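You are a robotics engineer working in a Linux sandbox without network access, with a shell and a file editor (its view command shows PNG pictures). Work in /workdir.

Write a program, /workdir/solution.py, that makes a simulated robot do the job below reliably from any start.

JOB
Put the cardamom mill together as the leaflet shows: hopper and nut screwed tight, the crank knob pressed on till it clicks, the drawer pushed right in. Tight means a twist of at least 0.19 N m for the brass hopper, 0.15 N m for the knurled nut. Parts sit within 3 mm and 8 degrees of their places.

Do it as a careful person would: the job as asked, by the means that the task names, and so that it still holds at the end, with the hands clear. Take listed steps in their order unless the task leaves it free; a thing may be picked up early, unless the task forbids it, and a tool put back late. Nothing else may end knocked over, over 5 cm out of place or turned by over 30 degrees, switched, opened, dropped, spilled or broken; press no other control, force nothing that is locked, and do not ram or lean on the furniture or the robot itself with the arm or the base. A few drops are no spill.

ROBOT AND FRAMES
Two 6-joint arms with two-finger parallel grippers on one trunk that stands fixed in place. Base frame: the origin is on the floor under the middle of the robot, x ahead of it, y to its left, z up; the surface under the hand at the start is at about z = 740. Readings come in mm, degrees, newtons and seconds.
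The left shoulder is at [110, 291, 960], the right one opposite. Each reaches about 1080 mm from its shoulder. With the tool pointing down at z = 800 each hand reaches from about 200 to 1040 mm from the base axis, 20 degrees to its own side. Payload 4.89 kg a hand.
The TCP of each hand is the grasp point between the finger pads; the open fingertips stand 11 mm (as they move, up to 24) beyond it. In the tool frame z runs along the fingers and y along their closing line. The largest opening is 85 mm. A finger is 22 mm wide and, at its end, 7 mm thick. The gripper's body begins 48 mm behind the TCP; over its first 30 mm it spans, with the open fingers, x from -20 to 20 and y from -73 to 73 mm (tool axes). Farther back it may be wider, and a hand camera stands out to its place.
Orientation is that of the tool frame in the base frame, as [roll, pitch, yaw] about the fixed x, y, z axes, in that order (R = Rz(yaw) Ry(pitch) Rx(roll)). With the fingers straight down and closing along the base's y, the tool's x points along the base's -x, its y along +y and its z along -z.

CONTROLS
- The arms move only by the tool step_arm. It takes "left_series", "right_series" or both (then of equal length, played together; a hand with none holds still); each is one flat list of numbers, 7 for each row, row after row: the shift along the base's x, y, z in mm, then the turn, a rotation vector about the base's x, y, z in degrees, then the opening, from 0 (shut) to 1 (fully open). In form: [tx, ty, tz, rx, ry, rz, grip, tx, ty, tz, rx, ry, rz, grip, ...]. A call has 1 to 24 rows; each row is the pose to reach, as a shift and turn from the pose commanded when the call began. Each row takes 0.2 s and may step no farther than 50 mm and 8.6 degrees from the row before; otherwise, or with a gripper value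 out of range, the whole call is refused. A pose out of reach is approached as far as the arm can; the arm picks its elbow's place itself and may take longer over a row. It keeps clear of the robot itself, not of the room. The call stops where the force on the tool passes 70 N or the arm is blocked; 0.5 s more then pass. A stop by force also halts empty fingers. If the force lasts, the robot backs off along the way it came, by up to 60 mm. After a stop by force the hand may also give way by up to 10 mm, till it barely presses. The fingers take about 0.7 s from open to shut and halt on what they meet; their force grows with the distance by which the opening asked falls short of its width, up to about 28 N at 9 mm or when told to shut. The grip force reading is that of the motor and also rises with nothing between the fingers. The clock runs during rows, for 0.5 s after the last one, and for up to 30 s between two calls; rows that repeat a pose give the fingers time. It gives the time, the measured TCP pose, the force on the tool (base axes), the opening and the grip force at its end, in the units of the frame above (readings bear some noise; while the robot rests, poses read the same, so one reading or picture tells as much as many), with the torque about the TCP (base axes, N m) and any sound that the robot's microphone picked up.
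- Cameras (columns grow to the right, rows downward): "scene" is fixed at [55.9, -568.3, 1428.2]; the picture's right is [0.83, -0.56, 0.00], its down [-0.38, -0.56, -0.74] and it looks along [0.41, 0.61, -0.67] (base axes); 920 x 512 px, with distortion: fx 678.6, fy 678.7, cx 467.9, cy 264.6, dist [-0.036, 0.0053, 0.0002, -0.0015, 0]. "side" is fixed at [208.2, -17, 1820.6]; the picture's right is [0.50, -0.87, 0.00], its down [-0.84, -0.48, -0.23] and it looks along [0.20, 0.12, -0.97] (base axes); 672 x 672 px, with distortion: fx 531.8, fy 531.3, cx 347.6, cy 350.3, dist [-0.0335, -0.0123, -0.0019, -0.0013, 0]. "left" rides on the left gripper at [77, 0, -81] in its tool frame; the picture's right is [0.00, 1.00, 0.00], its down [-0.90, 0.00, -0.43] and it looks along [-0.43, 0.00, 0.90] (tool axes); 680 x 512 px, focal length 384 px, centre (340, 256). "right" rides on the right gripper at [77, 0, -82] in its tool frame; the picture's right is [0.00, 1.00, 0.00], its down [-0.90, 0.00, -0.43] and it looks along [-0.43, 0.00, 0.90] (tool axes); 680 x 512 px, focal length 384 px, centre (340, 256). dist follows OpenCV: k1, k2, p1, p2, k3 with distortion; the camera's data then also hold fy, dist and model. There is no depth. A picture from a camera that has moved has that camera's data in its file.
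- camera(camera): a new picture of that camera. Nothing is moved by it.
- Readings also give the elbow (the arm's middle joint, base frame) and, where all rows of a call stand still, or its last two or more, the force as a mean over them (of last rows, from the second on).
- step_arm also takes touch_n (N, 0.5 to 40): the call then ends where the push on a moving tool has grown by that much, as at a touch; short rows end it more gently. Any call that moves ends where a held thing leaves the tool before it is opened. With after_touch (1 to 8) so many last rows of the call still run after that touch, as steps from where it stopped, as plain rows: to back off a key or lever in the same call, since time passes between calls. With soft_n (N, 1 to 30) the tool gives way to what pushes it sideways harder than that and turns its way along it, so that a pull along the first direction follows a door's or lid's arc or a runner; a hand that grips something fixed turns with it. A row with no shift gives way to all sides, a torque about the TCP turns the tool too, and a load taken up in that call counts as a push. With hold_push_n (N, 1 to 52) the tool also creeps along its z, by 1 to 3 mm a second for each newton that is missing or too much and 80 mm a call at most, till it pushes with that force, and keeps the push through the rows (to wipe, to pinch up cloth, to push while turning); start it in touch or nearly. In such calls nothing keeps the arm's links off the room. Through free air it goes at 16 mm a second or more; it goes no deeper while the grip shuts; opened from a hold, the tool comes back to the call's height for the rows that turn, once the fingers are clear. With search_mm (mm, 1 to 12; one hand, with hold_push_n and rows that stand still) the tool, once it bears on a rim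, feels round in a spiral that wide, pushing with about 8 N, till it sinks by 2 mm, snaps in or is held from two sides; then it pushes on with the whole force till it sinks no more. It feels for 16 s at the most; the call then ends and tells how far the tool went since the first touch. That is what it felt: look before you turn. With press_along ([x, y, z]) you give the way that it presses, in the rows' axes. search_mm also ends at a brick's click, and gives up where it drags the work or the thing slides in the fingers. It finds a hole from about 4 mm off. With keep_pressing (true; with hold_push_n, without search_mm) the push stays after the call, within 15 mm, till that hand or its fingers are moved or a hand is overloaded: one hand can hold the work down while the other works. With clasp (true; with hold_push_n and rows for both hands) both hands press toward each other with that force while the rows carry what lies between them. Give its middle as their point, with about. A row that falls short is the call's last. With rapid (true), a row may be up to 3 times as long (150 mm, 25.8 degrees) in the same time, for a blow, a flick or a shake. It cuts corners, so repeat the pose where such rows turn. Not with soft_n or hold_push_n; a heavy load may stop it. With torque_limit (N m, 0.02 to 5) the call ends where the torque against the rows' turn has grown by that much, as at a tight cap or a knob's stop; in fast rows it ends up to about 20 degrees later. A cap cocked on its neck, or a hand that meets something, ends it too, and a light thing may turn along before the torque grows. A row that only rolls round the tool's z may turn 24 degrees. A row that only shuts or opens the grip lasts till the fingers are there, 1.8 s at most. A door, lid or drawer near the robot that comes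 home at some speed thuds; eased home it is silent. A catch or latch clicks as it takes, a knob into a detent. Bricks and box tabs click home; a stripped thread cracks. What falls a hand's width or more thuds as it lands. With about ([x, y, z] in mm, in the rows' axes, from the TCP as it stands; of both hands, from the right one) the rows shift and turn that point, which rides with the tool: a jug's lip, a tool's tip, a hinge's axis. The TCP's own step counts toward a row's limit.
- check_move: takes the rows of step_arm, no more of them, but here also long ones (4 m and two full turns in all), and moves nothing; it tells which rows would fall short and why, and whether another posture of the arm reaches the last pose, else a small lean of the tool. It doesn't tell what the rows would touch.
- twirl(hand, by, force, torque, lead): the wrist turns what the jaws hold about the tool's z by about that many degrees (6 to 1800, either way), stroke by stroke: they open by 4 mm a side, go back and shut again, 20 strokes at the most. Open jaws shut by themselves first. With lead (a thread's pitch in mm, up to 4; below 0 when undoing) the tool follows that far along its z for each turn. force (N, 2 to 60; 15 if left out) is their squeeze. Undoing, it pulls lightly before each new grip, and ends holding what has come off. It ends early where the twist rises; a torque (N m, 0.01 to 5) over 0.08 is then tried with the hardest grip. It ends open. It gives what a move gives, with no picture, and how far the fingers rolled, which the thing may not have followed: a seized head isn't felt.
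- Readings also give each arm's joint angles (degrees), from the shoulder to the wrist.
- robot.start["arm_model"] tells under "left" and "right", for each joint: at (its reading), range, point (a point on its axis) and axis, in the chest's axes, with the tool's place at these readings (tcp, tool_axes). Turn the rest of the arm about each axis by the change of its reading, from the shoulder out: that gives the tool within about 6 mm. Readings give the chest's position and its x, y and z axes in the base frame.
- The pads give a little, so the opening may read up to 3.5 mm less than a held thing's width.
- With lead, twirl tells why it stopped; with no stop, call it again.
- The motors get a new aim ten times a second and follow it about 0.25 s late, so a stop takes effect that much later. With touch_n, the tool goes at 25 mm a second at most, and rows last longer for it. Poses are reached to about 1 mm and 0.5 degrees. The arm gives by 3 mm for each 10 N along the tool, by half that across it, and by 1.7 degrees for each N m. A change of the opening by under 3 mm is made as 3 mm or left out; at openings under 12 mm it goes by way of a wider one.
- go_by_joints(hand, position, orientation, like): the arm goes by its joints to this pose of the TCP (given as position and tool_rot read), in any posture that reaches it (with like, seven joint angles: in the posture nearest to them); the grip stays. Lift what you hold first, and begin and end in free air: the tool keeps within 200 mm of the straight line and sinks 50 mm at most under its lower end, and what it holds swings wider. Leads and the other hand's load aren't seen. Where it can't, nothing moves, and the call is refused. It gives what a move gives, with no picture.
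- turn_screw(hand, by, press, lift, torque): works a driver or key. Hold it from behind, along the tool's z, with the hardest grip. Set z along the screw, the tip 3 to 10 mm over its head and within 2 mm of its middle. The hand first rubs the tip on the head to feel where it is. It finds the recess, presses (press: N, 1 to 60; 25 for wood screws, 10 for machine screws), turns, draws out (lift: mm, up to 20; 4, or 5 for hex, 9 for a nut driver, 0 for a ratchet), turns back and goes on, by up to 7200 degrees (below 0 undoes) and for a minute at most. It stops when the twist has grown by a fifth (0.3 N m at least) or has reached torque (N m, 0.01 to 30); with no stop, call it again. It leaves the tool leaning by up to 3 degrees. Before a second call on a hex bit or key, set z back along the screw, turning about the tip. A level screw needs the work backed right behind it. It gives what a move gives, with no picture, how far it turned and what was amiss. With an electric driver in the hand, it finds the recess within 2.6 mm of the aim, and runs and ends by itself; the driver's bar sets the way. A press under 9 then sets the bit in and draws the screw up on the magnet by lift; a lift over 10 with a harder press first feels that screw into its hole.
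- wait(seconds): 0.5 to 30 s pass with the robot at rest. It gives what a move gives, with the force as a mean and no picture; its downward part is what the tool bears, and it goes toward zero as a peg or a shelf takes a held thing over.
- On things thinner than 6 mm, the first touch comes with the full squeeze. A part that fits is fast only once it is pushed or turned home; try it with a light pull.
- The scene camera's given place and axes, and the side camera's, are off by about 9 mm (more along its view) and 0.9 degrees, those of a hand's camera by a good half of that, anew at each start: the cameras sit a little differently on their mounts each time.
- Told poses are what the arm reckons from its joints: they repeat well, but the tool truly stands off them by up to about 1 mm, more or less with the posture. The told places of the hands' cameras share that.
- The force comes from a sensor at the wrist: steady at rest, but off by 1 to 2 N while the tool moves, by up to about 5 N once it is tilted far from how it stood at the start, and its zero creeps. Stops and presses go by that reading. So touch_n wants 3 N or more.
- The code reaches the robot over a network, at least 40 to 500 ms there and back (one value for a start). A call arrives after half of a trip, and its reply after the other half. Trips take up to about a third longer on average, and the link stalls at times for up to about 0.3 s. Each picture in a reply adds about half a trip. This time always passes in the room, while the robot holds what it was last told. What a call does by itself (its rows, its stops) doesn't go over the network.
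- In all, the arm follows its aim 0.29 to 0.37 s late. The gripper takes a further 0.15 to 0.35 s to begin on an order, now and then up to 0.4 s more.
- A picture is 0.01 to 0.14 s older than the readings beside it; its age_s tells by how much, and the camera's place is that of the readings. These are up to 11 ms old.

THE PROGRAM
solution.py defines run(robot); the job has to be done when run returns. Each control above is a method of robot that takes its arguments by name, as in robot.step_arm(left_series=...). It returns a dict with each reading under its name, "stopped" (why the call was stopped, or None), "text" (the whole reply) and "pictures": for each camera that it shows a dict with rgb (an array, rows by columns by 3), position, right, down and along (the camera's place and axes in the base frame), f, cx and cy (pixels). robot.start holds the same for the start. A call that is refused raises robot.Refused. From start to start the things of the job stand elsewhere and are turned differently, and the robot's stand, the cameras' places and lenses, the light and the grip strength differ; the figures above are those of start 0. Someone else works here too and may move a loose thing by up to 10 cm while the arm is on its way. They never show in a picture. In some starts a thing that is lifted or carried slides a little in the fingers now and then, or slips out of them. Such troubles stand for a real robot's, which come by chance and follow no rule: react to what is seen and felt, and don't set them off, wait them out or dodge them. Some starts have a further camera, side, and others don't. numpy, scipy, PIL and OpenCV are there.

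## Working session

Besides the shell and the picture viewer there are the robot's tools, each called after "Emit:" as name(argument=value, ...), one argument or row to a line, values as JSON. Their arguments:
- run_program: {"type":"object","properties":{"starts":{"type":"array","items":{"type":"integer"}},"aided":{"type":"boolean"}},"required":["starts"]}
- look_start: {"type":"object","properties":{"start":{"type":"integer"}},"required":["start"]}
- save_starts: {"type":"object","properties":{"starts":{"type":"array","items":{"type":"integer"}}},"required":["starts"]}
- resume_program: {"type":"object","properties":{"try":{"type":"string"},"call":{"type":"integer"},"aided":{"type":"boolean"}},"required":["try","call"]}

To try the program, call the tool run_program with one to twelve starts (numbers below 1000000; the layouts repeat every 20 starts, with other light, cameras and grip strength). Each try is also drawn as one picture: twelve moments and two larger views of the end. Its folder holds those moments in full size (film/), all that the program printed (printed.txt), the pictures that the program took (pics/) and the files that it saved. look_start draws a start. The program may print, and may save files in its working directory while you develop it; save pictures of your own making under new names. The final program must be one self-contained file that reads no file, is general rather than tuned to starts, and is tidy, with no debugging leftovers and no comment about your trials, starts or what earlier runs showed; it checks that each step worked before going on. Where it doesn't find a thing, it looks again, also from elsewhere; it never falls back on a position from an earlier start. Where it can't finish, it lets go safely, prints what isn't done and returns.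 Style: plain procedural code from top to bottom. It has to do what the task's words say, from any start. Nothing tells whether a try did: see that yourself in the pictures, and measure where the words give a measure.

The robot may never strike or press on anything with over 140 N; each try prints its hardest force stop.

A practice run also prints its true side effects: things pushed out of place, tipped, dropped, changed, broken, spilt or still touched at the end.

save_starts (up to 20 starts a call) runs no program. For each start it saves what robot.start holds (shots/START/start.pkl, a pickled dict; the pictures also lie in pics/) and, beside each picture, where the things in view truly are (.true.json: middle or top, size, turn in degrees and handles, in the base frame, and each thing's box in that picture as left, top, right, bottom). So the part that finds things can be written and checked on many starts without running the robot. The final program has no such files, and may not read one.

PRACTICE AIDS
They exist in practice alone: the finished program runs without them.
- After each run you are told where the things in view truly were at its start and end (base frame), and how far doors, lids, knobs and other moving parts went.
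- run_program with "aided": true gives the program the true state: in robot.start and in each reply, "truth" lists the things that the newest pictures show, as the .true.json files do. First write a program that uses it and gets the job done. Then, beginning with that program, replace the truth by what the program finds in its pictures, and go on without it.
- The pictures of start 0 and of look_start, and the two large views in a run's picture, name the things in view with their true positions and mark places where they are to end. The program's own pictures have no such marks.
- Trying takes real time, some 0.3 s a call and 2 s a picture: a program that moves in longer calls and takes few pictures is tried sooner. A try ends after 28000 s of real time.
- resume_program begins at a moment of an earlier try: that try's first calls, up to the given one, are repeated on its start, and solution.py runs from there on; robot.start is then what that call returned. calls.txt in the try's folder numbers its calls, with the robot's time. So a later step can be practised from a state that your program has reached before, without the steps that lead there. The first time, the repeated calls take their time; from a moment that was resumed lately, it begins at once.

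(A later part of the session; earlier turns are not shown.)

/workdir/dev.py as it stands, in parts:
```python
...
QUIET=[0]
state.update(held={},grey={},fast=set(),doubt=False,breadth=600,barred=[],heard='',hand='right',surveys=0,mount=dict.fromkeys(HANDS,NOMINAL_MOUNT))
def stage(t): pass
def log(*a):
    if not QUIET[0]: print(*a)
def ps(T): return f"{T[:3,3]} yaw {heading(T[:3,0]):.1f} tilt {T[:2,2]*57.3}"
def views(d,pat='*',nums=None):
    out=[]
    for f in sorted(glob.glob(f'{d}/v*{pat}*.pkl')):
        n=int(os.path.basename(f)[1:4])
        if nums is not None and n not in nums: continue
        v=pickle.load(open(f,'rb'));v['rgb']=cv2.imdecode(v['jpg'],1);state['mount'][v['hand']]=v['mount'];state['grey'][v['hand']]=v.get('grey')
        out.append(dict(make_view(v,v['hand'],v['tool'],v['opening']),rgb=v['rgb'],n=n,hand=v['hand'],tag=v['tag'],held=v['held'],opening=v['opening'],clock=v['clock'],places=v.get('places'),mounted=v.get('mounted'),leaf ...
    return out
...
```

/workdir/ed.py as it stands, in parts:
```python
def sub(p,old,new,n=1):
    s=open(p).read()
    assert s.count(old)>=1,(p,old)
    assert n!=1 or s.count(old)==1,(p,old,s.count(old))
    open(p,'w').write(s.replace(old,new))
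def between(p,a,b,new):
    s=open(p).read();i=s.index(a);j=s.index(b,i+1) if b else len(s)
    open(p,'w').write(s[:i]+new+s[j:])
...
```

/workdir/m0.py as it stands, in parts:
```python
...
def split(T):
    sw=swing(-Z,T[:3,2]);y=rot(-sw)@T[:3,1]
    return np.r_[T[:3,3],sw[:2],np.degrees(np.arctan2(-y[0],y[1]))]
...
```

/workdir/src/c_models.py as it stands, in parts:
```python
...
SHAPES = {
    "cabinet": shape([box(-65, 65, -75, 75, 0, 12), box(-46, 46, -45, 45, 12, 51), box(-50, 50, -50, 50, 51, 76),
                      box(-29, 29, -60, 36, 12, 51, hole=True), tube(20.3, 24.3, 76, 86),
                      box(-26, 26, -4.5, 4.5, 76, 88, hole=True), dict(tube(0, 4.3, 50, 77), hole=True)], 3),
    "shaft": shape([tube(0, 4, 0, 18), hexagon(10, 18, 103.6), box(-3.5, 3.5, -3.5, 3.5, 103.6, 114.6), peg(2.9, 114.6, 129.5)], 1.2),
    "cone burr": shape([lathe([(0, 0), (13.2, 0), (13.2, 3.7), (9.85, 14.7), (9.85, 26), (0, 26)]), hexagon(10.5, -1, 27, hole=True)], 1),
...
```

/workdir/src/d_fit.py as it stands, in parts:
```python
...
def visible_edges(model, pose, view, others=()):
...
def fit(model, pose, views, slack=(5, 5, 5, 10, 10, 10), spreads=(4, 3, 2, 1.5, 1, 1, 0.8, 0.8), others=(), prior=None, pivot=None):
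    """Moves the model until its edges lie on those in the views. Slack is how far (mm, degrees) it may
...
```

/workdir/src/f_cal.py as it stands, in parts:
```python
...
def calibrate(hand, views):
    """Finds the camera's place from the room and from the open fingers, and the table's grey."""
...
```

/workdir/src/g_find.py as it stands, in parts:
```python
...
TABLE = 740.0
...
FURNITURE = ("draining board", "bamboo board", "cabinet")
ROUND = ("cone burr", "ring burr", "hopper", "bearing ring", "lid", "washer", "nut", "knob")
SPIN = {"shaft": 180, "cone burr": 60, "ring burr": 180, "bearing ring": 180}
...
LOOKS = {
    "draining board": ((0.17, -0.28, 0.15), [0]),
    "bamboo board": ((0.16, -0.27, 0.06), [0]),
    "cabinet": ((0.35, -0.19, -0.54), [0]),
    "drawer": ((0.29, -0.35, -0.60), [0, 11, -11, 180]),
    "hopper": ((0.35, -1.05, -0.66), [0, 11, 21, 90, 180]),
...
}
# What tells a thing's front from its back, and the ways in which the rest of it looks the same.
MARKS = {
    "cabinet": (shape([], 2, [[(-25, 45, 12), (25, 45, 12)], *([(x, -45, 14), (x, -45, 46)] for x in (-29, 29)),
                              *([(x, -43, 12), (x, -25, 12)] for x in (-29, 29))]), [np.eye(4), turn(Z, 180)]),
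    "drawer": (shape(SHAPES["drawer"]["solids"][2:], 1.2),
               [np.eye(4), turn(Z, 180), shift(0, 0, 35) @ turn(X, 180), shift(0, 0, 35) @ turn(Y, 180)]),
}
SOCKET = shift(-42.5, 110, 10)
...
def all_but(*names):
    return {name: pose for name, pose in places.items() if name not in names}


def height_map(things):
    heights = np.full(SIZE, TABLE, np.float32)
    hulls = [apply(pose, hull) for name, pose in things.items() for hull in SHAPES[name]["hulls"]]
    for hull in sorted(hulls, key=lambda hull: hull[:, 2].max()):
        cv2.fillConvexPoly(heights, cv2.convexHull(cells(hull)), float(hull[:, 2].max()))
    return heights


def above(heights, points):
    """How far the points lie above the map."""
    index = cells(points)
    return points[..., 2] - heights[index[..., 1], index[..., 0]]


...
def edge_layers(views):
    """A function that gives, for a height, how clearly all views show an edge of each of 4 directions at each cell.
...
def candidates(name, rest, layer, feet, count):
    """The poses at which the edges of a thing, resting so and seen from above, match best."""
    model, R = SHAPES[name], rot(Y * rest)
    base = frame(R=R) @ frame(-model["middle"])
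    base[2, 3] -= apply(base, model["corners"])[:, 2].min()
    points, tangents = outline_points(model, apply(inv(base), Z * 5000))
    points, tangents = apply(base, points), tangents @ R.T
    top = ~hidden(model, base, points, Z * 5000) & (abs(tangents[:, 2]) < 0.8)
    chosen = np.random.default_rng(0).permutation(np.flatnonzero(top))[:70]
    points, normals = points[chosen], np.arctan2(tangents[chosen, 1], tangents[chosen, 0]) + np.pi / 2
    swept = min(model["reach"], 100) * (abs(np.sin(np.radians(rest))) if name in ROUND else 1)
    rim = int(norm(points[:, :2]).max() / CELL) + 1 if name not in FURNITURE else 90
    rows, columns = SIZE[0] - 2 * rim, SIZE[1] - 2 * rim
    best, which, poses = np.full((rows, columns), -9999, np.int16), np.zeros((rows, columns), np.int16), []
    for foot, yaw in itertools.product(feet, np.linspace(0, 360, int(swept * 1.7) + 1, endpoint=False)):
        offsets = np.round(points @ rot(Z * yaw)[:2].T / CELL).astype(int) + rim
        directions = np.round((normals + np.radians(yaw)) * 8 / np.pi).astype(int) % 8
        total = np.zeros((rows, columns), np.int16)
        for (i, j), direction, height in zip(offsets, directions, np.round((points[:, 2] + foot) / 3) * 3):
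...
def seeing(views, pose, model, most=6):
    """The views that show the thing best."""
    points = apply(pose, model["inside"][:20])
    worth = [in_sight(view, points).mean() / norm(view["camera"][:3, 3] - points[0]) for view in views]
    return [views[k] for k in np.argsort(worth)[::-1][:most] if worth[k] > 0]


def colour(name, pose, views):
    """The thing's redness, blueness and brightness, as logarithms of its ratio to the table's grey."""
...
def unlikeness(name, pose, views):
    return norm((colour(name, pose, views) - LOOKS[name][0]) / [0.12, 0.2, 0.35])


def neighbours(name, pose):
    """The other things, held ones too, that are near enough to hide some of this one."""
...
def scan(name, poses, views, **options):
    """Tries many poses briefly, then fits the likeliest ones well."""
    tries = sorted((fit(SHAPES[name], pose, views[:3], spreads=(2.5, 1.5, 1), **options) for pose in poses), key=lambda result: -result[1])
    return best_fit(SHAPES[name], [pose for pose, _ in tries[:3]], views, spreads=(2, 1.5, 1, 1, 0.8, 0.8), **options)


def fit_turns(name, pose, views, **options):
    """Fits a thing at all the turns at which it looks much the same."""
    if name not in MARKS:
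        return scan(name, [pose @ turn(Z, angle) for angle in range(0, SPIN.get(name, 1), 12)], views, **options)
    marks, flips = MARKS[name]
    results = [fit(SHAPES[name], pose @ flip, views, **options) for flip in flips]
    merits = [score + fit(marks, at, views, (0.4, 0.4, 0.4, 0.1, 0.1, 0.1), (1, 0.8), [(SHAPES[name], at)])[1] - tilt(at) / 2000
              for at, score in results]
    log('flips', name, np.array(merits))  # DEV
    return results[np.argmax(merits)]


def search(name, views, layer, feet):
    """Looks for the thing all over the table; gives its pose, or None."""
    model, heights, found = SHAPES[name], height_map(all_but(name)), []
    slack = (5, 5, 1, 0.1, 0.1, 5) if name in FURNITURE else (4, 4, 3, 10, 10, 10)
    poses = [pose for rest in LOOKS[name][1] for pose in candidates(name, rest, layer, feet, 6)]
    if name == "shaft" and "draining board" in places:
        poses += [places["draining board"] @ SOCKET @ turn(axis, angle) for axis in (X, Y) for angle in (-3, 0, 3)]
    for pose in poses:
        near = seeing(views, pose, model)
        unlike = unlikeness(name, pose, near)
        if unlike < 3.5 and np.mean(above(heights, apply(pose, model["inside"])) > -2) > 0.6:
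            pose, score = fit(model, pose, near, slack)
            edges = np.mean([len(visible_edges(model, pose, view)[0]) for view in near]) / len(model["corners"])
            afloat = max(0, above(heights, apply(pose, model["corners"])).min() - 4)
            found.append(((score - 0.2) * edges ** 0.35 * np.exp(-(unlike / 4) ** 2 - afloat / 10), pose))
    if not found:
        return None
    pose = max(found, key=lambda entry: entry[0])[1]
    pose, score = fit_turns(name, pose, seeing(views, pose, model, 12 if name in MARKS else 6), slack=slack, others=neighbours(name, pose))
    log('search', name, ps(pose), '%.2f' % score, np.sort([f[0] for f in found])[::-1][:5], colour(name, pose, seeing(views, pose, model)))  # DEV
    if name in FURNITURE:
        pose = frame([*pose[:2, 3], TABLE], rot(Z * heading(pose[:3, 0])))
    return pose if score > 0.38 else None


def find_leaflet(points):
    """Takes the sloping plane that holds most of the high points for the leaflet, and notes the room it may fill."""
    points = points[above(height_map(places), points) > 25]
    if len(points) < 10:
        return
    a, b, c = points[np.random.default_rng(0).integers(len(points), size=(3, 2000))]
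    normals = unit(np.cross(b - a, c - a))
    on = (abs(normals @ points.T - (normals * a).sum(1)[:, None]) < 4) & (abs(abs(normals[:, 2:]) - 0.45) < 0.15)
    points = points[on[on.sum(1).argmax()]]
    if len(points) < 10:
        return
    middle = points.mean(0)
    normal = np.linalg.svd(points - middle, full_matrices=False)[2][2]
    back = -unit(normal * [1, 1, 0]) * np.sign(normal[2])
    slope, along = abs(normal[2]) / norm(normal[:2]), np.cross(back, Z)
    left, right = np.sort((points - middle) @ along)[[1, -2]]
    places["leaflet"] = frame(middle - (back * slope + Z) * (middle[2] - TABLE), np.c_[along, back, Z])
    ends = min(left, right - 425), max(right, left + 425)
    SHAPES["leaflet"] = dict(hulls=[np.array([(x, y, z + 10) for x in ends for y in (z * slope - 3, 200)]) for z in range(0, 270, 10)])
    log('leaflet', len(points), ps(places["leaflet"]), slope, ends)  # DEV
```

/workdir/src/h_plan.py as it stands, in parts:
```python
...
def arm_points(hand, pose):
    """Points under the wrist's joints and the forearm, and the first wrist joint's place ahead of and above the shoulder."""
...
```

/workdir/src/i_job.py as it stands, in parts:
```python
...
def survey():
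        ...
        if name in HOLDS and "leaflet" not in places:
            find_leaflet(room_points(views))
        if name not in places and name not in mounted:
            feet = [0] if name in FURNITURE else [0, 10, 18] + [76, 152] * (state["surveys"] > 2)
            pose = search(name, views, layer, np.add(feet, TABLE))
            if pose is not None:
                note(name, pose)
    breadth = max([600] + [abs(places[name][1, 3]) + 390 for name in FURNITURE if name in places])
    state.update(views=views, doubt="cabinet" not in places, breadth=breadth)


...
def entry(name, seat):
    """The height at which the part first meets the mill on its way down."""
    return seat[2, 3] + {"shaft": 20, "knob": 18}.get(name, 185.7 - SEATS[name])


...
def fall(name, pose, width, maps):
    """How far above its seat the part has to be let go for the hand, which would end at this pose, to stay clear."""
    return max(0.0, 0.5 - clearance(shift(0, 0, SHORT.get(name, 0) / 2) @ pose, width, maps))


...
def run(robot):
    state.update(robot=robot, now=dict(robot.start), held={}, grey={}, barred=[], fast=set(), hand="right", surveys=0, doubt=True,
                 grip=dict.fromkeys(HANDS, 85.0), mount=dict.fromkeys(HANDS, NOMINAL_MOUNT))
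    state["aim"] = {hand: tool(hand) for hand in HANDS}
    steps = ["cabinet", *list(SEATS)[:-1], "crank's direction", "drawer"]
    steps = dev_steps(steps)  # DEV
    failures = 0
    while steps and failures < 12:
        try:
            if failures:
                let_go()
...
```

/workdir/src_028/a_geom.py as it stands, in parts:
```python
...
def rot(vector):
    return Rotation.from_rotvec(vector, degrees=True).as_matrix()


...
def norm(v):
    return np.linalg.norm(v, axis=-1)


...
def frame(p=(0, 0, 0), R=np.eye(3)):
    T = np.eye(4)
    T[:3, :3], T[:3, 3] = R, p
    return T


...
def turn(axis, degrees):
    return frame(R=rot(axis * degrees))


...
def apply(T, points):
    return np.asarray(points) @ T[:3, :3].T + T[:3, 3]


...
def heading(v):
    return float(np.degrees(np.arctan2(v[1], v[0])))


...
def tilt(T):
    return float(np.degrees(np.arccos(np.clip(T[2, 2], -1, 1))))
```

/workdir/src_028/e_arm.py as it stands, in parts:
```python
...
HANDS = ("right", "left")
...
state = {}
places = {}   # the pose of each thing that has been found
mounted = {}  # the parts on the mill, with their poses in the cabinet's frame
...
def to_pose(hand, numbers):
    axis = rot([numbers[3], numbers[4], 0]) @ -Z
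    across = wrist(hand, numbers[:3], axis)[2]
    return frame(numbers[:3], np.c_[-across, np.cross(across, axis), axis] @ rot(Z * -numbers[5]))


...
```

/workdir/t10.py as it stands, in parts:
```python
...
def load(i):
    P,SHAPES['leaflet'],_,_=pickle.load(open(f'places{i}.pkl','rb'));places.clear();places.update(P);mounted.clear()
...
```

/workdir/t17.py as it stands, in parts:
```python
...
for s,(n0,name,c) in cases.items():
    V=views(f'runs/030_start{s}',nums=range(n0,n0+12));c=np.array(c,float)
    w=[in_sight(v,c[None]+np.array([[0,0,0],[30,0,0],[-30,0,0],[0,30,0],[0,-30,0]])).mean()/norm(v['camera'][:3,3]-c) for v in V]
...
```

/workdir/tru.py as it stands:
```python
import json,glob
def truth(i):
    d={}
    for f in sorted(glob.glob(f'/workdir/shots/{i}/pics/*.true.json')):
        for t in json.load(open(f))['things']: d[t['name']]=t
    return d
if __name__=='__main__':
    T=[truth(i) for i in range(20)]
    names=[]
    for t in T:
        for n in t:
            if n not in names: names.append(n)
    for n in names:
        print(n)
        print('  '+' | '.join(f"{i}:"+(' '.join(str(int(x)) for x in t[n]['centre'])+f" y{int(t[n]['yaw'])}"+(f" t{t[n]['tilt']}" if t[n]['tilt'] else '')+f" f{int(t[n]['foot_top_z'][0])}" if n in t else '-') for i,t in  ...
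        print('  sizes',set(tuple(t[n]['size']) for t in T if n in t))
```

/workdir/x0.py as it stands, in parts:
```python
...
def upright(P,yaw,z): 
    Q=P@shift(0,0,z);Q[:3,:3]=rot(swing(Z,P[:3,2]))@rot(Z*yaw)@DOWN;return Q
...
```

View /tmp/o.png

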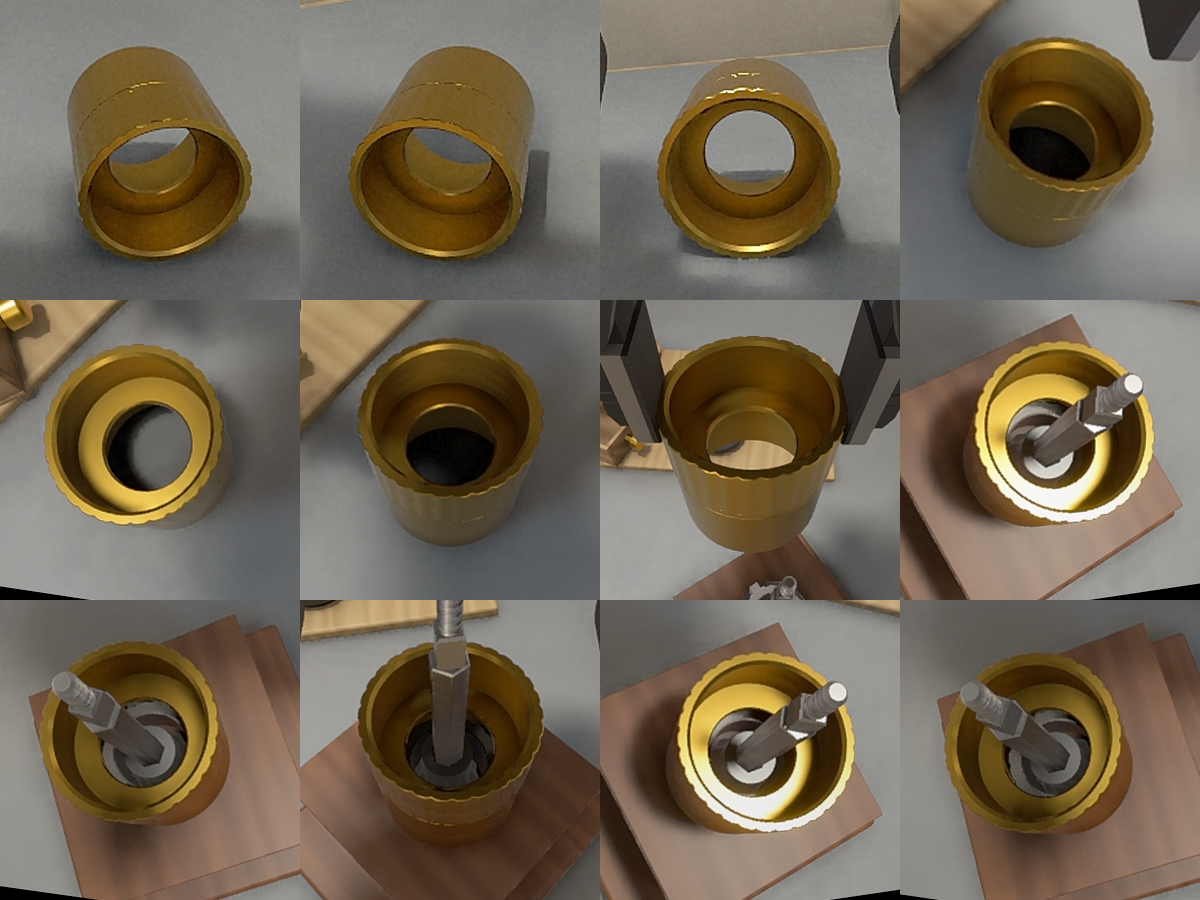

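```bash
cd /workdir && grep -n "blocked" runs/030_start87/log.txt | cut -c1-30 | tr '\n' ' '; grep -A1 blocked runs/030_start87/log.txt | grep peck | cut -c1-120 | head; cat > t18.py <<'E'
from dev import *
S=pickle.load(open('shots/0/start.pkl','rb'));print(S['arm_model']['right'])
V=views('runs/030_start87',nums=[33]);v=V[0];P=v['places']
for n,p in P.items(): print(n,p[:3,3])
for nums in ([552.04,-2.12,875.7,39.94,-69.32,0.44],[494.79,34.16,878.11,-6.4,-69.71,-27.4],[514.84,-110.62,899.03,-0.05,-80.,-6.75]):
    T=to_pose('right',np.array(nums));print(arm_points('right',T))
E
python3 t18.py; ls runs/030_start87/film
```

```text
63:[258 v33 c67]    call step_ 81:[277 v33 c78]    call step_ 83:[280 v33 c79]    call step_ 98:[296 v33 c88]    call step_ 105:[307 v34 c92]    call step 107:[310 v34 c93]    call step 112:[317 v34 c96]    call step 117:[323 v34 c99]    call step 127:[334 v34 c105]    call ste 137:[345 v34 c111]    call ste 152:[361 v34 c120]    call ste 159:[372 v35 c124]    call ste 168:[382 v35 c129]    call ste 173:[388 v35 c132]    call ste 178:[394 v35 c135]    call ste 183:[401 v35 c138]    call ste 195:[414 v35 c145]    call ste 205:[425 v35 c151]    call ste 210:[431 v35 c154]    call ste [258 v33 c67] peck shaft [-0.9  -0.18  0.  ] 6 z 85.9 goal 56.0 F [ 0.8 -0.6 -2. ] lat [-1.2 -0.4]
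[277 v33 c78] peck shaft [-1. -1.  0.] 3 z 86.0 goal 56.0 F [ 1.1 -0.8 -1.5] lat [-1.    0.62]
[280 v33 c79] peck shaft [-2.   -0.38  0.  ] 6 z 87.9 goal 56.0 F [ 1.5 -0.5 -1.6] lat [-0.7 -0.8]
[296 v33 c88] peck shaft [-0.6  -0.08  0.  ] 6 z 87.0 goal 56.0 F [ 0.9 -0.4 -1.8] lat [-1.1 -0.6]
[307 v34 c92] peck shaft [0. 0. 0.] 3 z 82.5 goal 56.0 F [ 1.2 -0.3 -1.8] lat [-1.43 -0.03]
[310 v34 c93] peck shaft [-1.43 -0.03  0.  ] 6 z 85.8 goal 56.0 F [ 0.8 -0.7 -1.9] lat [-1.4  0.7]
[317 v34 c96] peck shaft [0.57 0.07 0.  ] 6 z 84.1 goal 56.0 F [ 0.9 -0.8 -2. ] lat [-1.9  0.4]
[323 v34 c99] peck shaft [-0.63  0.07  0.  ] 6 z 83.1 goal 56.0 F [ 0.7 -0.6 -1.7] lat [-1.3 -0.2]
[334 v34 c105] peck shaft [ 0.07 -1.23  0.  ] 6 z 83.4 goal 56.0 F [ 0.7 -0.6 -1.8] lat [-1.5  0. ]
[345 v34 c111] peck shaft [-0.33 -1.03  0.  ] 6 z 84.5 goal 56.0 F [ 1.  -0.7 -2.1] lat [-1.7  0. ]
{'at': [21.75, 13.4, 0.0, 84.8, 98.18, 89.96, 21.79], 'range': [[-170.0, 170.0], [-95.0, 112.0], [0.0, 0.0], [2.0, 164.0], [-66.0, 273.0], [-170.0, 170.0], [-175.0, 175.0]], 'point': [[60.0, -420.0, 0.0], [8.9, -291.8, 0.0], [8.9, -291.8, 0.0], [148.9, -377.0, 413.4], [509.2, -233.2, 357.6], [462.2, -115.3, 357.6], [555.0, -78.1, 257.6]], 'axis': [[0.0, 0.0, 1.0], [-0.3706, 0.9288, 0.0], [0.0, 0.0, 0.0], [-0.3706, 0.9288, 0.0], [0.3706, -0.9288, 0.0], [-0.9288, -0.3706, 0.0002], [-0.0005, 0.0006, -1.0]], 'slides': [False, False, False, False, False, False, False], 'tcp': [554.9, -78.1, 115.5], 'tool_axes': [[-1.0, 0.0006, 0.0005], [0.0006, 1.0, 0.0006], [-0.0005, 0.0006, -1.0]]}
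draining board [ 504.22 -225.42  740.  ]
cabinet [570.68   8.61 740.24]
leaflet [733.87 -67.21 740.  ]
drawer [369.13 222.68 749.83]
hopper [590.74 267.59 749.86]
bearing ring [490.64 190.4  749.71]
lid [477.45 398.75 740.02]
ring burr [670.95 281.6  740.09]
crank [ 426.79 -349.7   740.04]
nut [ 555.78 -216.92  750.31]
cone burr [ 638.9  -278.1   750.95]
washer [ 465.26 -182.49  758.24]
bamboo board [478.56 241.3  740.  ]
knob [ 511.24 -290.14  760.85]
(array([[ 345.54, -121.1 ,  857.71],
       [ 330.11, -129.09,  759.23],
       [ 359.33, -185.47,  759.23],
       [ 388.55, -241.85,  759.23],
       [ 317.52, -278.66,  784.23],
       [ 246.49, -315.47,  809.23]]), np.float64(373.67015793923304), np.float64(-140.76795974840843), array([0.89, 0.46, 0.  ]))
(array([[ 268.33,   54.95,  900.87],
       [ 233.89,   11.9 ,  817.44],
       [ 283.48,  -27.77,  817.44],
       [ 333.07,  -67.44,  817.44],
       [ 283.09, -129.91,  842.44],
       [ 233.12, -192.38,  867.44]]), np.float64(445.88927711819554), np.float64(-82.56159177549512), array([0.62, 0.78, 0.  ]))
(array([[ 276.52, -110.47,  881.05],
       [ 259.26, -122.22,  783.25],
       [ 295.  , -174.71,  783.25],
       [ 330.74, -227.19,  783.25],
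       [ 264.61, -272.22,  808.25],
       [ 198.48, -317.24,  833.25]]), np.float64(332.30278414136797), np.float64(-116.7450025036801), array([0.83, 0.56, 0.  ]))
00_0s.png
01_57s.png
02_140s.png
03_207s.png
04_320s.png
05_499s.png
06_792s.png
07_1034s.png
08_1282s.png
09_1498s.png
10_1856s.png
11_2237s.png
```

View /workdir/runs/030_start87/film/04_320s.png

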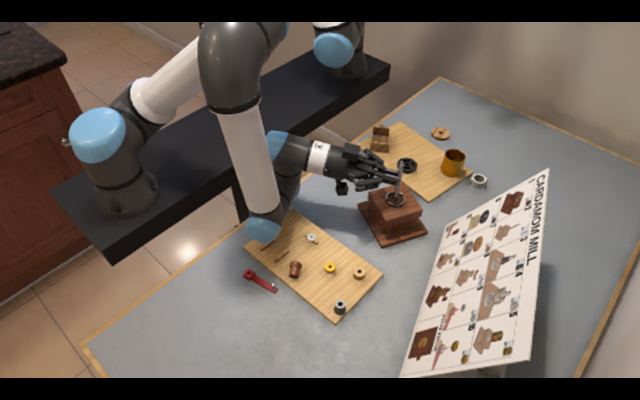

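```bash
cd /workdir && sed -n 63,64p runs/030_start87/log.txt; sed -n 205,225p runs/030_start87/log.txt | cut -c1-220 | grep -v "call step_arm None"; ls runs/030_start87/pics | head -5; ls runs/030_start87/pics | wc -l
```

```text
[258 v33 c67]    call step_arm stopped in row 7 (right hand): the arm was blocked (forearm on something outside); the commanded pose is now the measured one ['the right forearm leant on something, up to 102 N', 'hardest press of base, trunk or arm so far: 99 N', 'stops so far: 1']
[258 v33 c67] peck shaft [-0.9  -0.18  0.  ] 6 z 85.9 goal 56.0 F [ 0.8 -0.6 -2. ] lat [-1.2 -0.4]
[425 v35 c151]    call step_arm stopped in row 6 (right hand): the arm was blocked (forearm on something outside); the commanded pose is now the measured one ['the right forearm leant on something, up to 110 N', 'hardest
[425 v35 c151] peck shaft [-0.93  0.39  0.  ] 6 z 86.2 goal 56.0 F [ 0.6 -0.6 -1.9] lat [-1.7  0.2]
[429 v35 c153]    call step_arm stopped in row 8 (right hand): the force on the tool changed by as much as was asked; the commanded pose now lies on the row's line, as far along as the tool got ['the right forearm leant 
[429 v35 c153] peck shaft [0. 0. 0.] 3 z 72.1 goal 56.0 F [ 0.9 -0.6 -1.6] lat [0.57 0.19]
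[431 v35 c154]    call step_arm stopped in row 5 (right hand): the arm was blocked (forearm on something outside); the commanded pose is now the measured one ['the right forearm leant on something, up to 83 N', 'hardest 
[431 v35 c154] peck shaft [0.57 0.19 0.  ] 6 z 84.2 goal 56.0 F [ 0.6 -0.5 -1.7] lat [-1.7  0.2]
[433 v35 c155] TROUBLE shaft the shaft won't go on
[445 v35 c158]    call step_arm stopped in row 17 (right hand): the force on the tool changed by as much as was asked; the commanded pose now lies on the row's line, as far along as the tool got ['hardest press of base, 
[453 v35 c161] == survey cpu 65
000_left.json
000_left.png
000_right.json
000_right.png
000_scene.json
634
```

```bash
cd /workdir && cp -r src src_030 && cat ed.py && grep -l "blocked" runs/02[6-9]_*/log.txt runs/030_*/log.txt; cat > p31.py <<'E'
from ed import *
sub(G,'''# What tells a thing's front''','''# The turns about its x and y in which a thing may also lie after a fall.
TUMBLED = {"shaft": [(0, 0), (0, 81), (0, 86), (0, 94), (0, 99)], "crank": [(90, 0), (-90, 0), (0, 180)],
           "drawer": [(0, 90), (0, -90), (-90, 0), (8, 0), (-8, 0)]}
# What tells a thing's front''')
sub(G,'''    model, R = SHAPES[name], rot(Y * rest)
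''','''    model, R = SHAPES[name], rot([*rest, 0])
''')
sub(G,'''(abs(np.sin(np.radians(rest))) if name in ROUND else 1)''','''(norm(R[:2, 2]) if name in (*ROUND, "shaft") else 1)''')
between(G,'def fit_turns','def find_leaflet','''def fit_turns(name, pose, views, **options):
    """Fits a thing at all the turns at which it looks much the same, end for end too. In doubt it is upright."""
    model, results = SHAPES[name], []
    marks, flips = MARKS.get(name, (None, [np.eye(4), frame(model["middle"]) @ turn(X, 180) @ frame(-model["middle"])]))
    for flip in flips:
        at, score = scan(name, [pose @ flip @ turn(Z, angle) for angle in range(0, SPIN.get(name, 1), 12)], views, **options)
        marked = fit(marks, at, views, (0.4, 0.4, 0.4, 0.1, 0.1, 0.1), (1, 0.8), [(model, at)])[1] if marks else 0
        results.append((score + marked - 0.08 * (tilt(at) > 135), at, score))
    log('flips', name, np.array([r[0] for r in results]))  # DEV
    return max(results, key=lambda result: result[0])[1:]


def always_there(name, pose):
    """How well the thing fits this pose in the first views, which showed it elsewhere: that much is background."""
    views, things = state["first"]
    if name not in things or norm((things[name] - pose)[:3, 3]) < 25:
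        return 0.0
    return fit(SHAPES[name], pose, seeing(views, pose, SHAPES[name]), (1, 1, 1, 1, 1, 1), (1, 0.8))[1]


def search(name, views, layer, feet):
    """Looks for the thing all over the table; gives its pose, or None."""
    model, heights, found = SHAPES[name], height_map(all_but(name)), []
    slack = (5, 5, 1, 0.1, 0.1, 5) if name in FURNITURE else (4, 4, 3, 10, 10, 10)
    rests = [(0, angle) for angle in LOOKS[name][1]] + TUMBLED.get(name, []) * (state["surveys"] > 1)
    poses = [pose for rest in rests for pose in candidates(name, rest, layer, feet, 6)]
    if name == "shaft" and "draining board" in places:
        poses += [places["draining board"] @ SOCKET @ turn(axis, angle) for axis in (X, Y) for angle in (-3, 0, 3)]
    for pose in poses:
        near = seeing(views, pose, model)
        unlike = unlikeness(name, pose, near)
        if unlike < 3.5 and np.mean(above(heights, apply(pose, model["inside"])) > -2) > 0.6:
            pose, score = fit(model, pose, near, slack)
            edges = np.mean([len(visible_edges(model, pose, view)[0]) for view in near]) / len(model["corners"])
            afloat = max(0, above(heights, apply(pose, model["corners"])).min() - 4)
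            score -= max(0.2, always_there(name, pose))
            found.append((score * edges ** 0.35 * np.exp(-(unlike / 4) ** 2 - afloat / 10), pose))
    if not found:
        return None
    pose = max(found, key=lambda entry: entry[0])[1]
    pose, score = fit_turns(name, pose, seeing(views, pose, model, 12 if name in MARKS else 6), slack=slack, others=neighbours(name, pose))
    log('search', name, ps(pose), '%.2f' % score, 'before %.2f' % always_there(name, pose), np.sort([f[0] for f in found])[::-1][:5], colour(name, pose, seeing(views, pose, model)))  # DEV
    if name in FURNITURE:
        pose = frame([*pose[:2, 3], TABLE], rot(Z * heading(pose[:3, 0])))
    return pose if score > max(0.38, always_there(name, pose) + 0.1) else None


''')
sub(J,'''    state.update(views=views, doubt''','''    if state["surveys"] == 1:
        state["first"] = views, dict(places)
    state.update(views=views, doubt''')
sub(J,'''hand="right", surveys=0, doubt=True,
                 grip''','''hand="right", surveys=0, doubt=True,
                 first=([], {}), grip''')
sub('dev.py',"surveys=0,","surveys=0,first=([],{}),")
E
python3 p31.py; cat > t19.py <<'E'
"""search after drops: t19.py start:name ..."""
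from dev import *
import sys
for arg in sys.argv[1:]:
    s,name=arg.split(':');d=glob.glob(f'runs/03*_start{s}')[-1];name=name.replace('_',' ')
    L=open(d+'/log.txt').read().splitlines()
    k=[i for i,l in enumerate(L) if 'DROP '+name in l][0]
    ns=[int(re.search(r'v(\d+)',l)[1])+1 for l in L[k:] if '== survey' in l]
    nxt=[int(re.search(r'v(\d+)',l)[1]) for l in L[k+1:] if 'DROP' in l]+[9999]
    QUIET[0]=1
    V0=views(d,nums=range(1,13));state['grey'].clear()
    V13=views(d,nums=[13,14]);P0=V13[0]['places'];SHAPES['leaflet']=V13[0]['leaflet']
    for h in HANDS: calibrate(h,[v for v in V0 if v['hand']==h])
    state['first']=V0,P0;QUIET[0]=0
    for i,n0 in enumerate([n for n in ns if n<nxt[0]][:3]):
        t0=time.time();V=views(d,nums=range(n0,n0+12));places.clear();places.update(V[0]['places']);places.pop(name,None);mounted.clear();mounted.update(V[0]['mounted'])
        state['surveys']=2+i
        print('##',s,name,n0,end=' ');search(name,V,edge_layers(V),np.add([0,10,18],TABLE));print('  %.0fs'%(time.time()-t0),flush=True)
E
export OMP_NUM_THREADS=1 OPENBLAS_NUM_THREADS=1; python3 t19.py 85:shaft 94:shaft 99:shaft 87:crank 87:shaft > /tmp/a.txt 2>&1 & python3 t19.py 92:shaft 82:shaft 90:drawer 96:drawer 90:shaft 96:shaft 96:hopper > /tmp/b.txt 2>&1; wait; cat /tmp/a.txt /tmp/b.txt | paste - - - | cut -c1-260
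```

```text
def sub(p,old,new,n=1):
    s=open(p).read()
    assert s.count(old)>=1,(p,old)
    assert n!=1 or s.count(old)==1,(p,old,s.count(old))
    open(p,'w').write(s.replace(old,new))
def between(p,a,b,new):
    s=open(p).read();i=s.index(a);j=s.index(b,i+1) if b else len(s)
    open(p,'w').write(s[:i]+new+s[j:])
C,D,E_,F,G,H,J=['src/'+x+'.py' for x in 'c_models d_fit e_arm f_cal g_find h_plan i_job'.split()]
runs/030_start87/log.txt
## 85 shaft 18 flips shaft [0.4  0.39]	search shaft [ 608.63 -364.6   744.82] yaw -0.2 tilt [ 0.29 57.3 ] 0.40 before 0.35 [ 0.03  0.01 -0.02 -0.03 -0.03] [-0.01  0.08 -0.38]	  9s
## 85 shaft 30 flips shaft [0.46 0.43]	search shaft [563.74  50.2  753.87] yaw -155.9 tilt [ 26.83 -50.61] 0.46 before 0.29 [ 0.06  0.   -0.02 -0.03 -0.04] [ 0.37 -0.22 -0.66]	  9s
## 85 shaft 42 flips shaft [0.38 0.38]	search shaft [ 608.78 -368.13  743.93] yaw 1.7 tilt [ 0.13 57.29] 0.38 before 0.35 [ 0.02  0.02  0.   -0.02 -0.02] [-0.01  0.08 -0.38]	  11s
## 94 shaft 18 flips shaft [0.66 0.52]	search shaft [ 557.71 -125.43  740.14] yaw 83.6 tilt [-0.   -0.15] 0.66 before 0.14 [ 0.25  0.01 -0.   -0.   -0.01] [ 0.01  0.05 -0.4 ]	  10s
## 94 shaft 30 flips shaft [0.39 0.4 ]	search shaft [587.46 -53.81 754.66] yaw -174.3 tilt [-6.14 56.97] 0.40 before 0.34 [ 0.01  0.01  0.   -0.   -0.  ] [ 0.37 -0.21 -0.68]	  11s
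## 94 shaft 42 flips shaft [0.64 0.51]	search shaft [ 557.9  -125.3   740.24] yaw 84.0 tilt [-0.05 -0.2 ] 0.64 before 0.14 [ 0.26  0.02  0.    0.   -0.  ] [ 0.04  0.01 -0.4 ]	  9s
## 99 shaft 18 flips shaft [0.6 0.5]	search shaft [ 802.16 -124.01  742.09] yaw 28.2 tilt [-0.52  0.02] 0.60 before 0.12 [0.18 0.03 0.02 0.02 0.02] [ 0.05  0.06 -0.46]	  14s
## 99 shaft 32 flips shaft [0.62 0.48]	search shaft [ 803.07 -123.78  740.17] yaw 91.8 tilt [-0.1   0.07] 0.62 before 0.13 [0.29 0.02 0.02 0.01 0.01] [ 0.08  0.04 -0.38]	  15s
## 99 shaft 44 flips shaft [0.65 0.52]	search shaft [ 802.04 -123.68  743.28] yaw 89.8 tilt [-0.52  0.1 ] 0.65 before 0.13 [0.26 0.02 0.02 0.02 0.02] [ 0.06  0.07 -0.35]	  16s
## 87 crank 182 flips crank [0.62 0.22]	search crank [ 447.13 -190.66  760.79] yaw -34.7 tilt [-32.63 -47.1 ] 0.62 before 0.11 [0.33] [ 0.78 -0.   -0.7 ]	  7s
## 87 crank 194 flips crank [0.66 0.21]	search crank [ 447.15 -190.52  759.98] yaw -34.7 tilt [-32.64 -47.09] 0.66 before 0.11 [0.35] [ 0.77 -0.   -0.67]	  7s
## 87 crank 206 flips crank [0.63 0.21]	search crank [ 447.2  -190.6   760.49] yaw -34.6 tilt [-32.56 -47.15] 0.63 before 0.11 [0.33] [ 0.77  0.01 -0.73]	  7s
## 87 shaft 18 flips shaft [0.67 0.59]	search shaft [ 600.76 -121.46  755.46] yaw -40.4 tilt [-37.19 -43.59] 0.67 before 0.11 [0.32 0.3  0.29 0.26 0.22] [ 0.    0.06 -0.07]	  11s
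## 87 shaft 36 flips shaft [0.71 0.61]	search shaft [364.58 124.79 744.23] yaw 29.8 tilt [ 28.63 -49.63] 0.71 before 0.06 [0.27 0.27 0.27 0.23 0.23] [-0.03  0.07  0.13]	  12s
## 92 shaft 18 flips shaft [0.63 0.55]	search shaft [663.84 -64.5  743.89] yaw -45.2 tilt [-40.88 -39.83] 0.63 before 0.08 [0.25 0.21 0.2  0.19 0.15] [-0.02  0.09 -0.25]	  14s
## 92 shaft 30 flips shaft [0.59 0.52]	search shaft [663.53 -64.49 743.48] yaw -45.1 tilt [-40.85 -39.84] 0.59 before 0.08 [0.24 0.21 0.04 0.04 0.03] [-0.01  0.09 -0.26]	  13s
## 92 shaft 42 flips shaft [0.62 0.55]	search shaft [663.77 -64.39 743.86] yaw -45.4 tilt [-40.91 -39.79] 0.62 before 0.08 [0.25 0.23 0.19 0.16 0.14] [-0.02  0.1  -0.22]	  14s
## 82 shaft 18 flips shaft [0.33 0.3 ]	search shaft [425.84 -94.6  746.48] yaw 87.8 tilt [-57.24   2.71] 0.33 before 0.32 [ 0.02 -0.01 -0.01 -0.02 -0.03] [-0.04  0.1  -0.26]	  9s
## 82 shaft 30 flips shaft [0.35 0.32]	search shaft [429.46 -93.59 748.96] yaw 92.6 tilt [-57.22   3.03] 0.35 before 0.31 [ 0.04  0.   -0.   -0.02 -0.02] [-0.04  0.1  -0.14]	  10s
## 82 shaft 45 flips shaft [0.39 0.38]	search shaft [609.35 191.68 746.63] yaw 0.4 tilt [-0.04 57.3 ] 0.39 before 0.36 [ 0.02 -0.01 -0.01 -0.02 -0.04] [-0.03  0.07 -0.26]	  10s
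## 90 drawer 235 flips drawer [1.26 0.77 0.73 0.86]	search drawer [337.   145.77 767.73] yaw 22.6 tilt [-10.28 -56.37] 0.69 before 0.07 [0.28 0.24 0.23 0.23 0.09] [ 0.24 -0.26 -0.32]	  10s
## 90 drawer 247 flips drawer [0.86 0.72 0.67 1.14]	search drawer [336.82 145.82 768.64] yaw 89.3 tilt [-10.69 -56.29] 0.65 before 0.07 [0.27 0.25 0.23 0.21 0.16] [ 0.23 -0.25 -0.18]	  11s
## 90 drawer 259 flips drawer [0.89 0.79 0.75 1.16]	search drawer [336.65 145.65 768.98] yaw 109.8 tilt [-10.55 -56.32] 0.68 before 0.07 [0.28 0.26 0.24 0.23 0.12] [ 0.24 -0.27 -0.07]	  12s
## 96 drawer 310 flips drawer [1.1  0.67 0.69 0.83]	search drawer [362.69 -26.83 767.83] yaw -71.4 tilt [-48.05 -31.22] 0.64 before 0.06 [0.28 0.24 0.21 0.19 0.09] [ 0.24 -0.27 -0.55]	  14s
## 96 drawer 322 flips drawer [1.15 0.78 0.76 0.85]	search drawer [362.81 -26.88 767.81] yaw -81.2 tilt [-48.07 -31.18] 0.66 before 0.06 [0.31 0.29 0.25 0.25 0.22] [ 0.24 -0.27 -0.5 ]	  13s
## 96 drawer 334 flips drawer [1.14 0.83 0.77 0.85]	search drawer [362.85 -27.16 767.88] yaw -51.9 tilt [-48.21 -30.96] 0.68 before 0.06 [0.31 0.29 0.24 0.24 0.17] [ 0.25 -0.28 -0.46]	  13s
## 90 shaft 18 flips shaft [0.62 0.57]	search shaft [ 546.59 -130.74  759.74] yaw 169.0 tilt [45.84 33.59] 0.62 before 0.00 [0.29 0.28 0.25 0.25 0.12] [ 0.02  0.06 -0.25]	  9s
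## 96 shaft 18 flips shaft [0.63 0.57]	search shaft [ 576.3  -235.46  745.26] yaw -60.7 tilt [48.02 31.26] 0.63 before 0.07 [0.27 0.04 0.03 0.03 0.02] [ 0.01  0.11 -0.23]	  10s
## 96 hopper 81 flips hopper [0.67 0.71]	search hopper [628.78 256.88 768.88] yaw -46.1 tilt [24.83 51.62] 0.71 before 0.07 [0.24] [ 0.29 -1.11 -0.6 ]	  3s
```

```bash
cd /workdir && cat > t20.py <<'E'
from dev import *
import sys
s=sys.argv[1];c=np.array({'85':(581,-209,815),'82':(588,-81,751),'94':(558,-126,805)}[s],float);d=f'runs/030_start{s}';name='shaft';model=SHAPES[name]
QUIET[0]=1
V0=views(d,nums=range(1,13));state['grey'].clear()
V13=views(d,nums=[13,14]);P0=V13[0]['places'];SHAPES['leaflet']=V13[0]['leaflet']
for h in HANDS: calibrate(h,[v for v in V0 if v['hand']==h])
state['first']=V0,P0
old=edge_layers(V0)
for n0 in (18,30):
    V=views(d,nums=range(n0,n0+12));places.clear();places.update(V[0]['places']);places.pop(name,None)
    new=edge_layers(V)
    @functools.lru_cache(32)
    def diff(h): return [np.where(a.astype(int)*b>0,np.sign(a)*np.maximum(abs(a)-abs(b),0),a).astype(np.int8) for a,b in zip(new(h),old(h))]
    for lab,layer in (('plain',new),('diff',diff)):
        for rest in [(0,0)] if s!='82' else [(0,90),(0,86),(0,94)]:
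            C=candidates(name,rest,layer,[740,750,758],60)
            dist=np.array([norm((apply(p,model['middle'])-c)[:2]) for p in C]);k=np.flatnonzero(dist<(6 if s!='82' else 12))
            out=''
            if len(k):
                p=C[k[0]];near=seeing(V,p,model);q,sc=fit(model,p,near,(4,4,3,10,10,10));out=f"{ps(p)} -> {ps(q)} {sc:.2f} unlike {unlikeness(name,p,near):.1f} {np.mean(above(height_map(places), apply(p, model['inside'])) > -2):.2f}"
            print(s,n0,lab,rest,k[:3],out)
E
export OMP_NUM_THREADS=1 OPENBLAS_NUM_THREADS=1; (python3 t20.py 85; python3 t20.py 94) > /tmp/a.txt 2>&1 & python3 t20.py 82 > /tmp/b.txt 2>&1; wait; cat /tmp/a.txt /tmp/b.txt | cut -c1-260
```

```text
85 18 plain (0, 0) [] 
85 18 diff (0, 0) [51] [ 580. -208.  750.] yaw 0.0 tilt [0. 0.] -> [ 580.47 -208.6   750.57] yaw -31.0 tilt [-0.07  0.05] 0.57 unlike 1.0 1.00
85 30 plain (0, 0) [21] [ 580. -208.  750.] yaw 0.0 tilt [0. 0.] -> [ 580.54 -208.64  750.29] yaw -31.2 tilt [-0.02  0.05] 0.58 unlike 0.9 1.00
85 30 diff (0, 0) [15] [ 580. -208.  750.] yaw 0.0 tilt [0. 0.] -> [ 580.54 -208.64  750.29] yaw -31.2 tilt [-0.02  0.05] 0.58 unlike 0.9 1.00
94 18 plain (0, 0) [2] [ 558. -126.  740.] yaw 0.0 tilt [0. 0.] -> [ 557.73 -125.42  740.29] yaw 23.4 tilt [-0.01 -0.19] 0.63 unlike 2.0 1.00
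94 18 diff (0, 0) [2] [ 558. -126.  740.] yaw 0.0 tilt [0. 0.] -> [ 557.73 -125.42  740.29] yaw 23.4 tilt [-0.01 -0.19] 0.63 unlike 2.0 1.00
94 30 plain (0, 0) [8] [ 558. -126.  740.] yaw 0.0 tilt [0. 0.] -> [ 558.18 -125.37  740.54] yaw 21.2 tilt [-0.08 -0.09] 0.60 unlike 1.6 1.00
94 30 diff (0, 0) [22] [ 558. -126.  740.] yaw 0.0 tilt [0. 0.] -> [ 558.18 -125.37  740.54] yaw 21.2 tilt [-0.08 -0.09] 0.60 unlike 1.6 1.00
82 18 plain (0, 90) [] 
82 18 plain (0, 86) [52] [627.29 -34.32 743.99] yaw -129.7 tilt [-36.54 -43.96] -> [623.55 -35.53 743.78] yaw -99.3 tilt [-35.5  -44.45] 0.47 unlike 2.0 0.98
82 18 plain (0, 94) [] 
82 18 diff (0, 90) [1 6 8] [ 550.99 -135.13  745.  ] yaw 55.1 tilt [32.76 47.01] -> [ 549.78 -131.91  751.02] yaw -68.3 tilt [34.46 45.72] 0.40 unlike 1.9 0.77
82 18 diff (0, 86) [ 0  2 10] [627.29 -34.32 743.99] yaw -129.7 tilt [-36.54 -43.96] -> [623.55 -35.53 743.78] yaw -99.3 tilt [-35.5  -44.45] 0.47 unlike 2.0 0.98
82 18 diff (0, 94) [ 1  2 11] [627.29 -34.32 752.21] yaw 50.3 tilt [-36.54 -43.96] -> [623.24 -34.26 746.17] yaw -104.2 tilt [-34.7  -45.51] 0.39 unlike 2.0 0.82
82 30 plain (0, 90) [34] [ 552.99 -135.13  745.  ] yaw 55.1 tilt [32.76 47.01] -> [ 550.1  -131.99  749.93] yaw -71.7 tilt [35.34 44.85] 0.39 unlike 2.1 0.77
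82 30 plain (0, 86) [25] [629.29 -32.32 743.99] yaw -129.7 tilt [-36.54 -43.96] -> [627.83 -31.28 741.66] yaw -97.4 tilt [-35.68 -44.18] 0.45 unlike 2.0 1.00
82 30 plain (0, 94) [50] [627.29 -34.32 752.21] yaw 50.3 tilt [-36.54 -43.96] -> [623.99 -35.82 743.15] yaw -97.4 tilt [-35.67 -44.31] 0.46 unlike 2.0 0.82
82 30 diff (0, 90) [0 6 7] [ 550.04 -130.95  745.  ] yaw 51.9 tilt [35.36 45.09] -> [ 549.31 -130.81  753.9 ] yaw -101.8 tilt [35.68 44.28] 0.41 unlike 2.1 0.80
82 30 diff (0, 86) [0 6 9] [629.29 -32.32 743.99] yaw -129.7 tilt [-36.54 -43.96] -> [627.83 -31.28 741.66] yaw -97.4 tilt [-35.68 -44.18] 0.45 unlike 2.0 1.00
82 30 diff (0, 94) [1 2 6] [627.29 -34.32 752.21] yaw 50.3 tilt [-36.54 -43.96] -> [623.99 -35.82 743.15] yaw -97.4 tilt [-35.67 -44.31] 0.46 unlike 2.0 0.82
```

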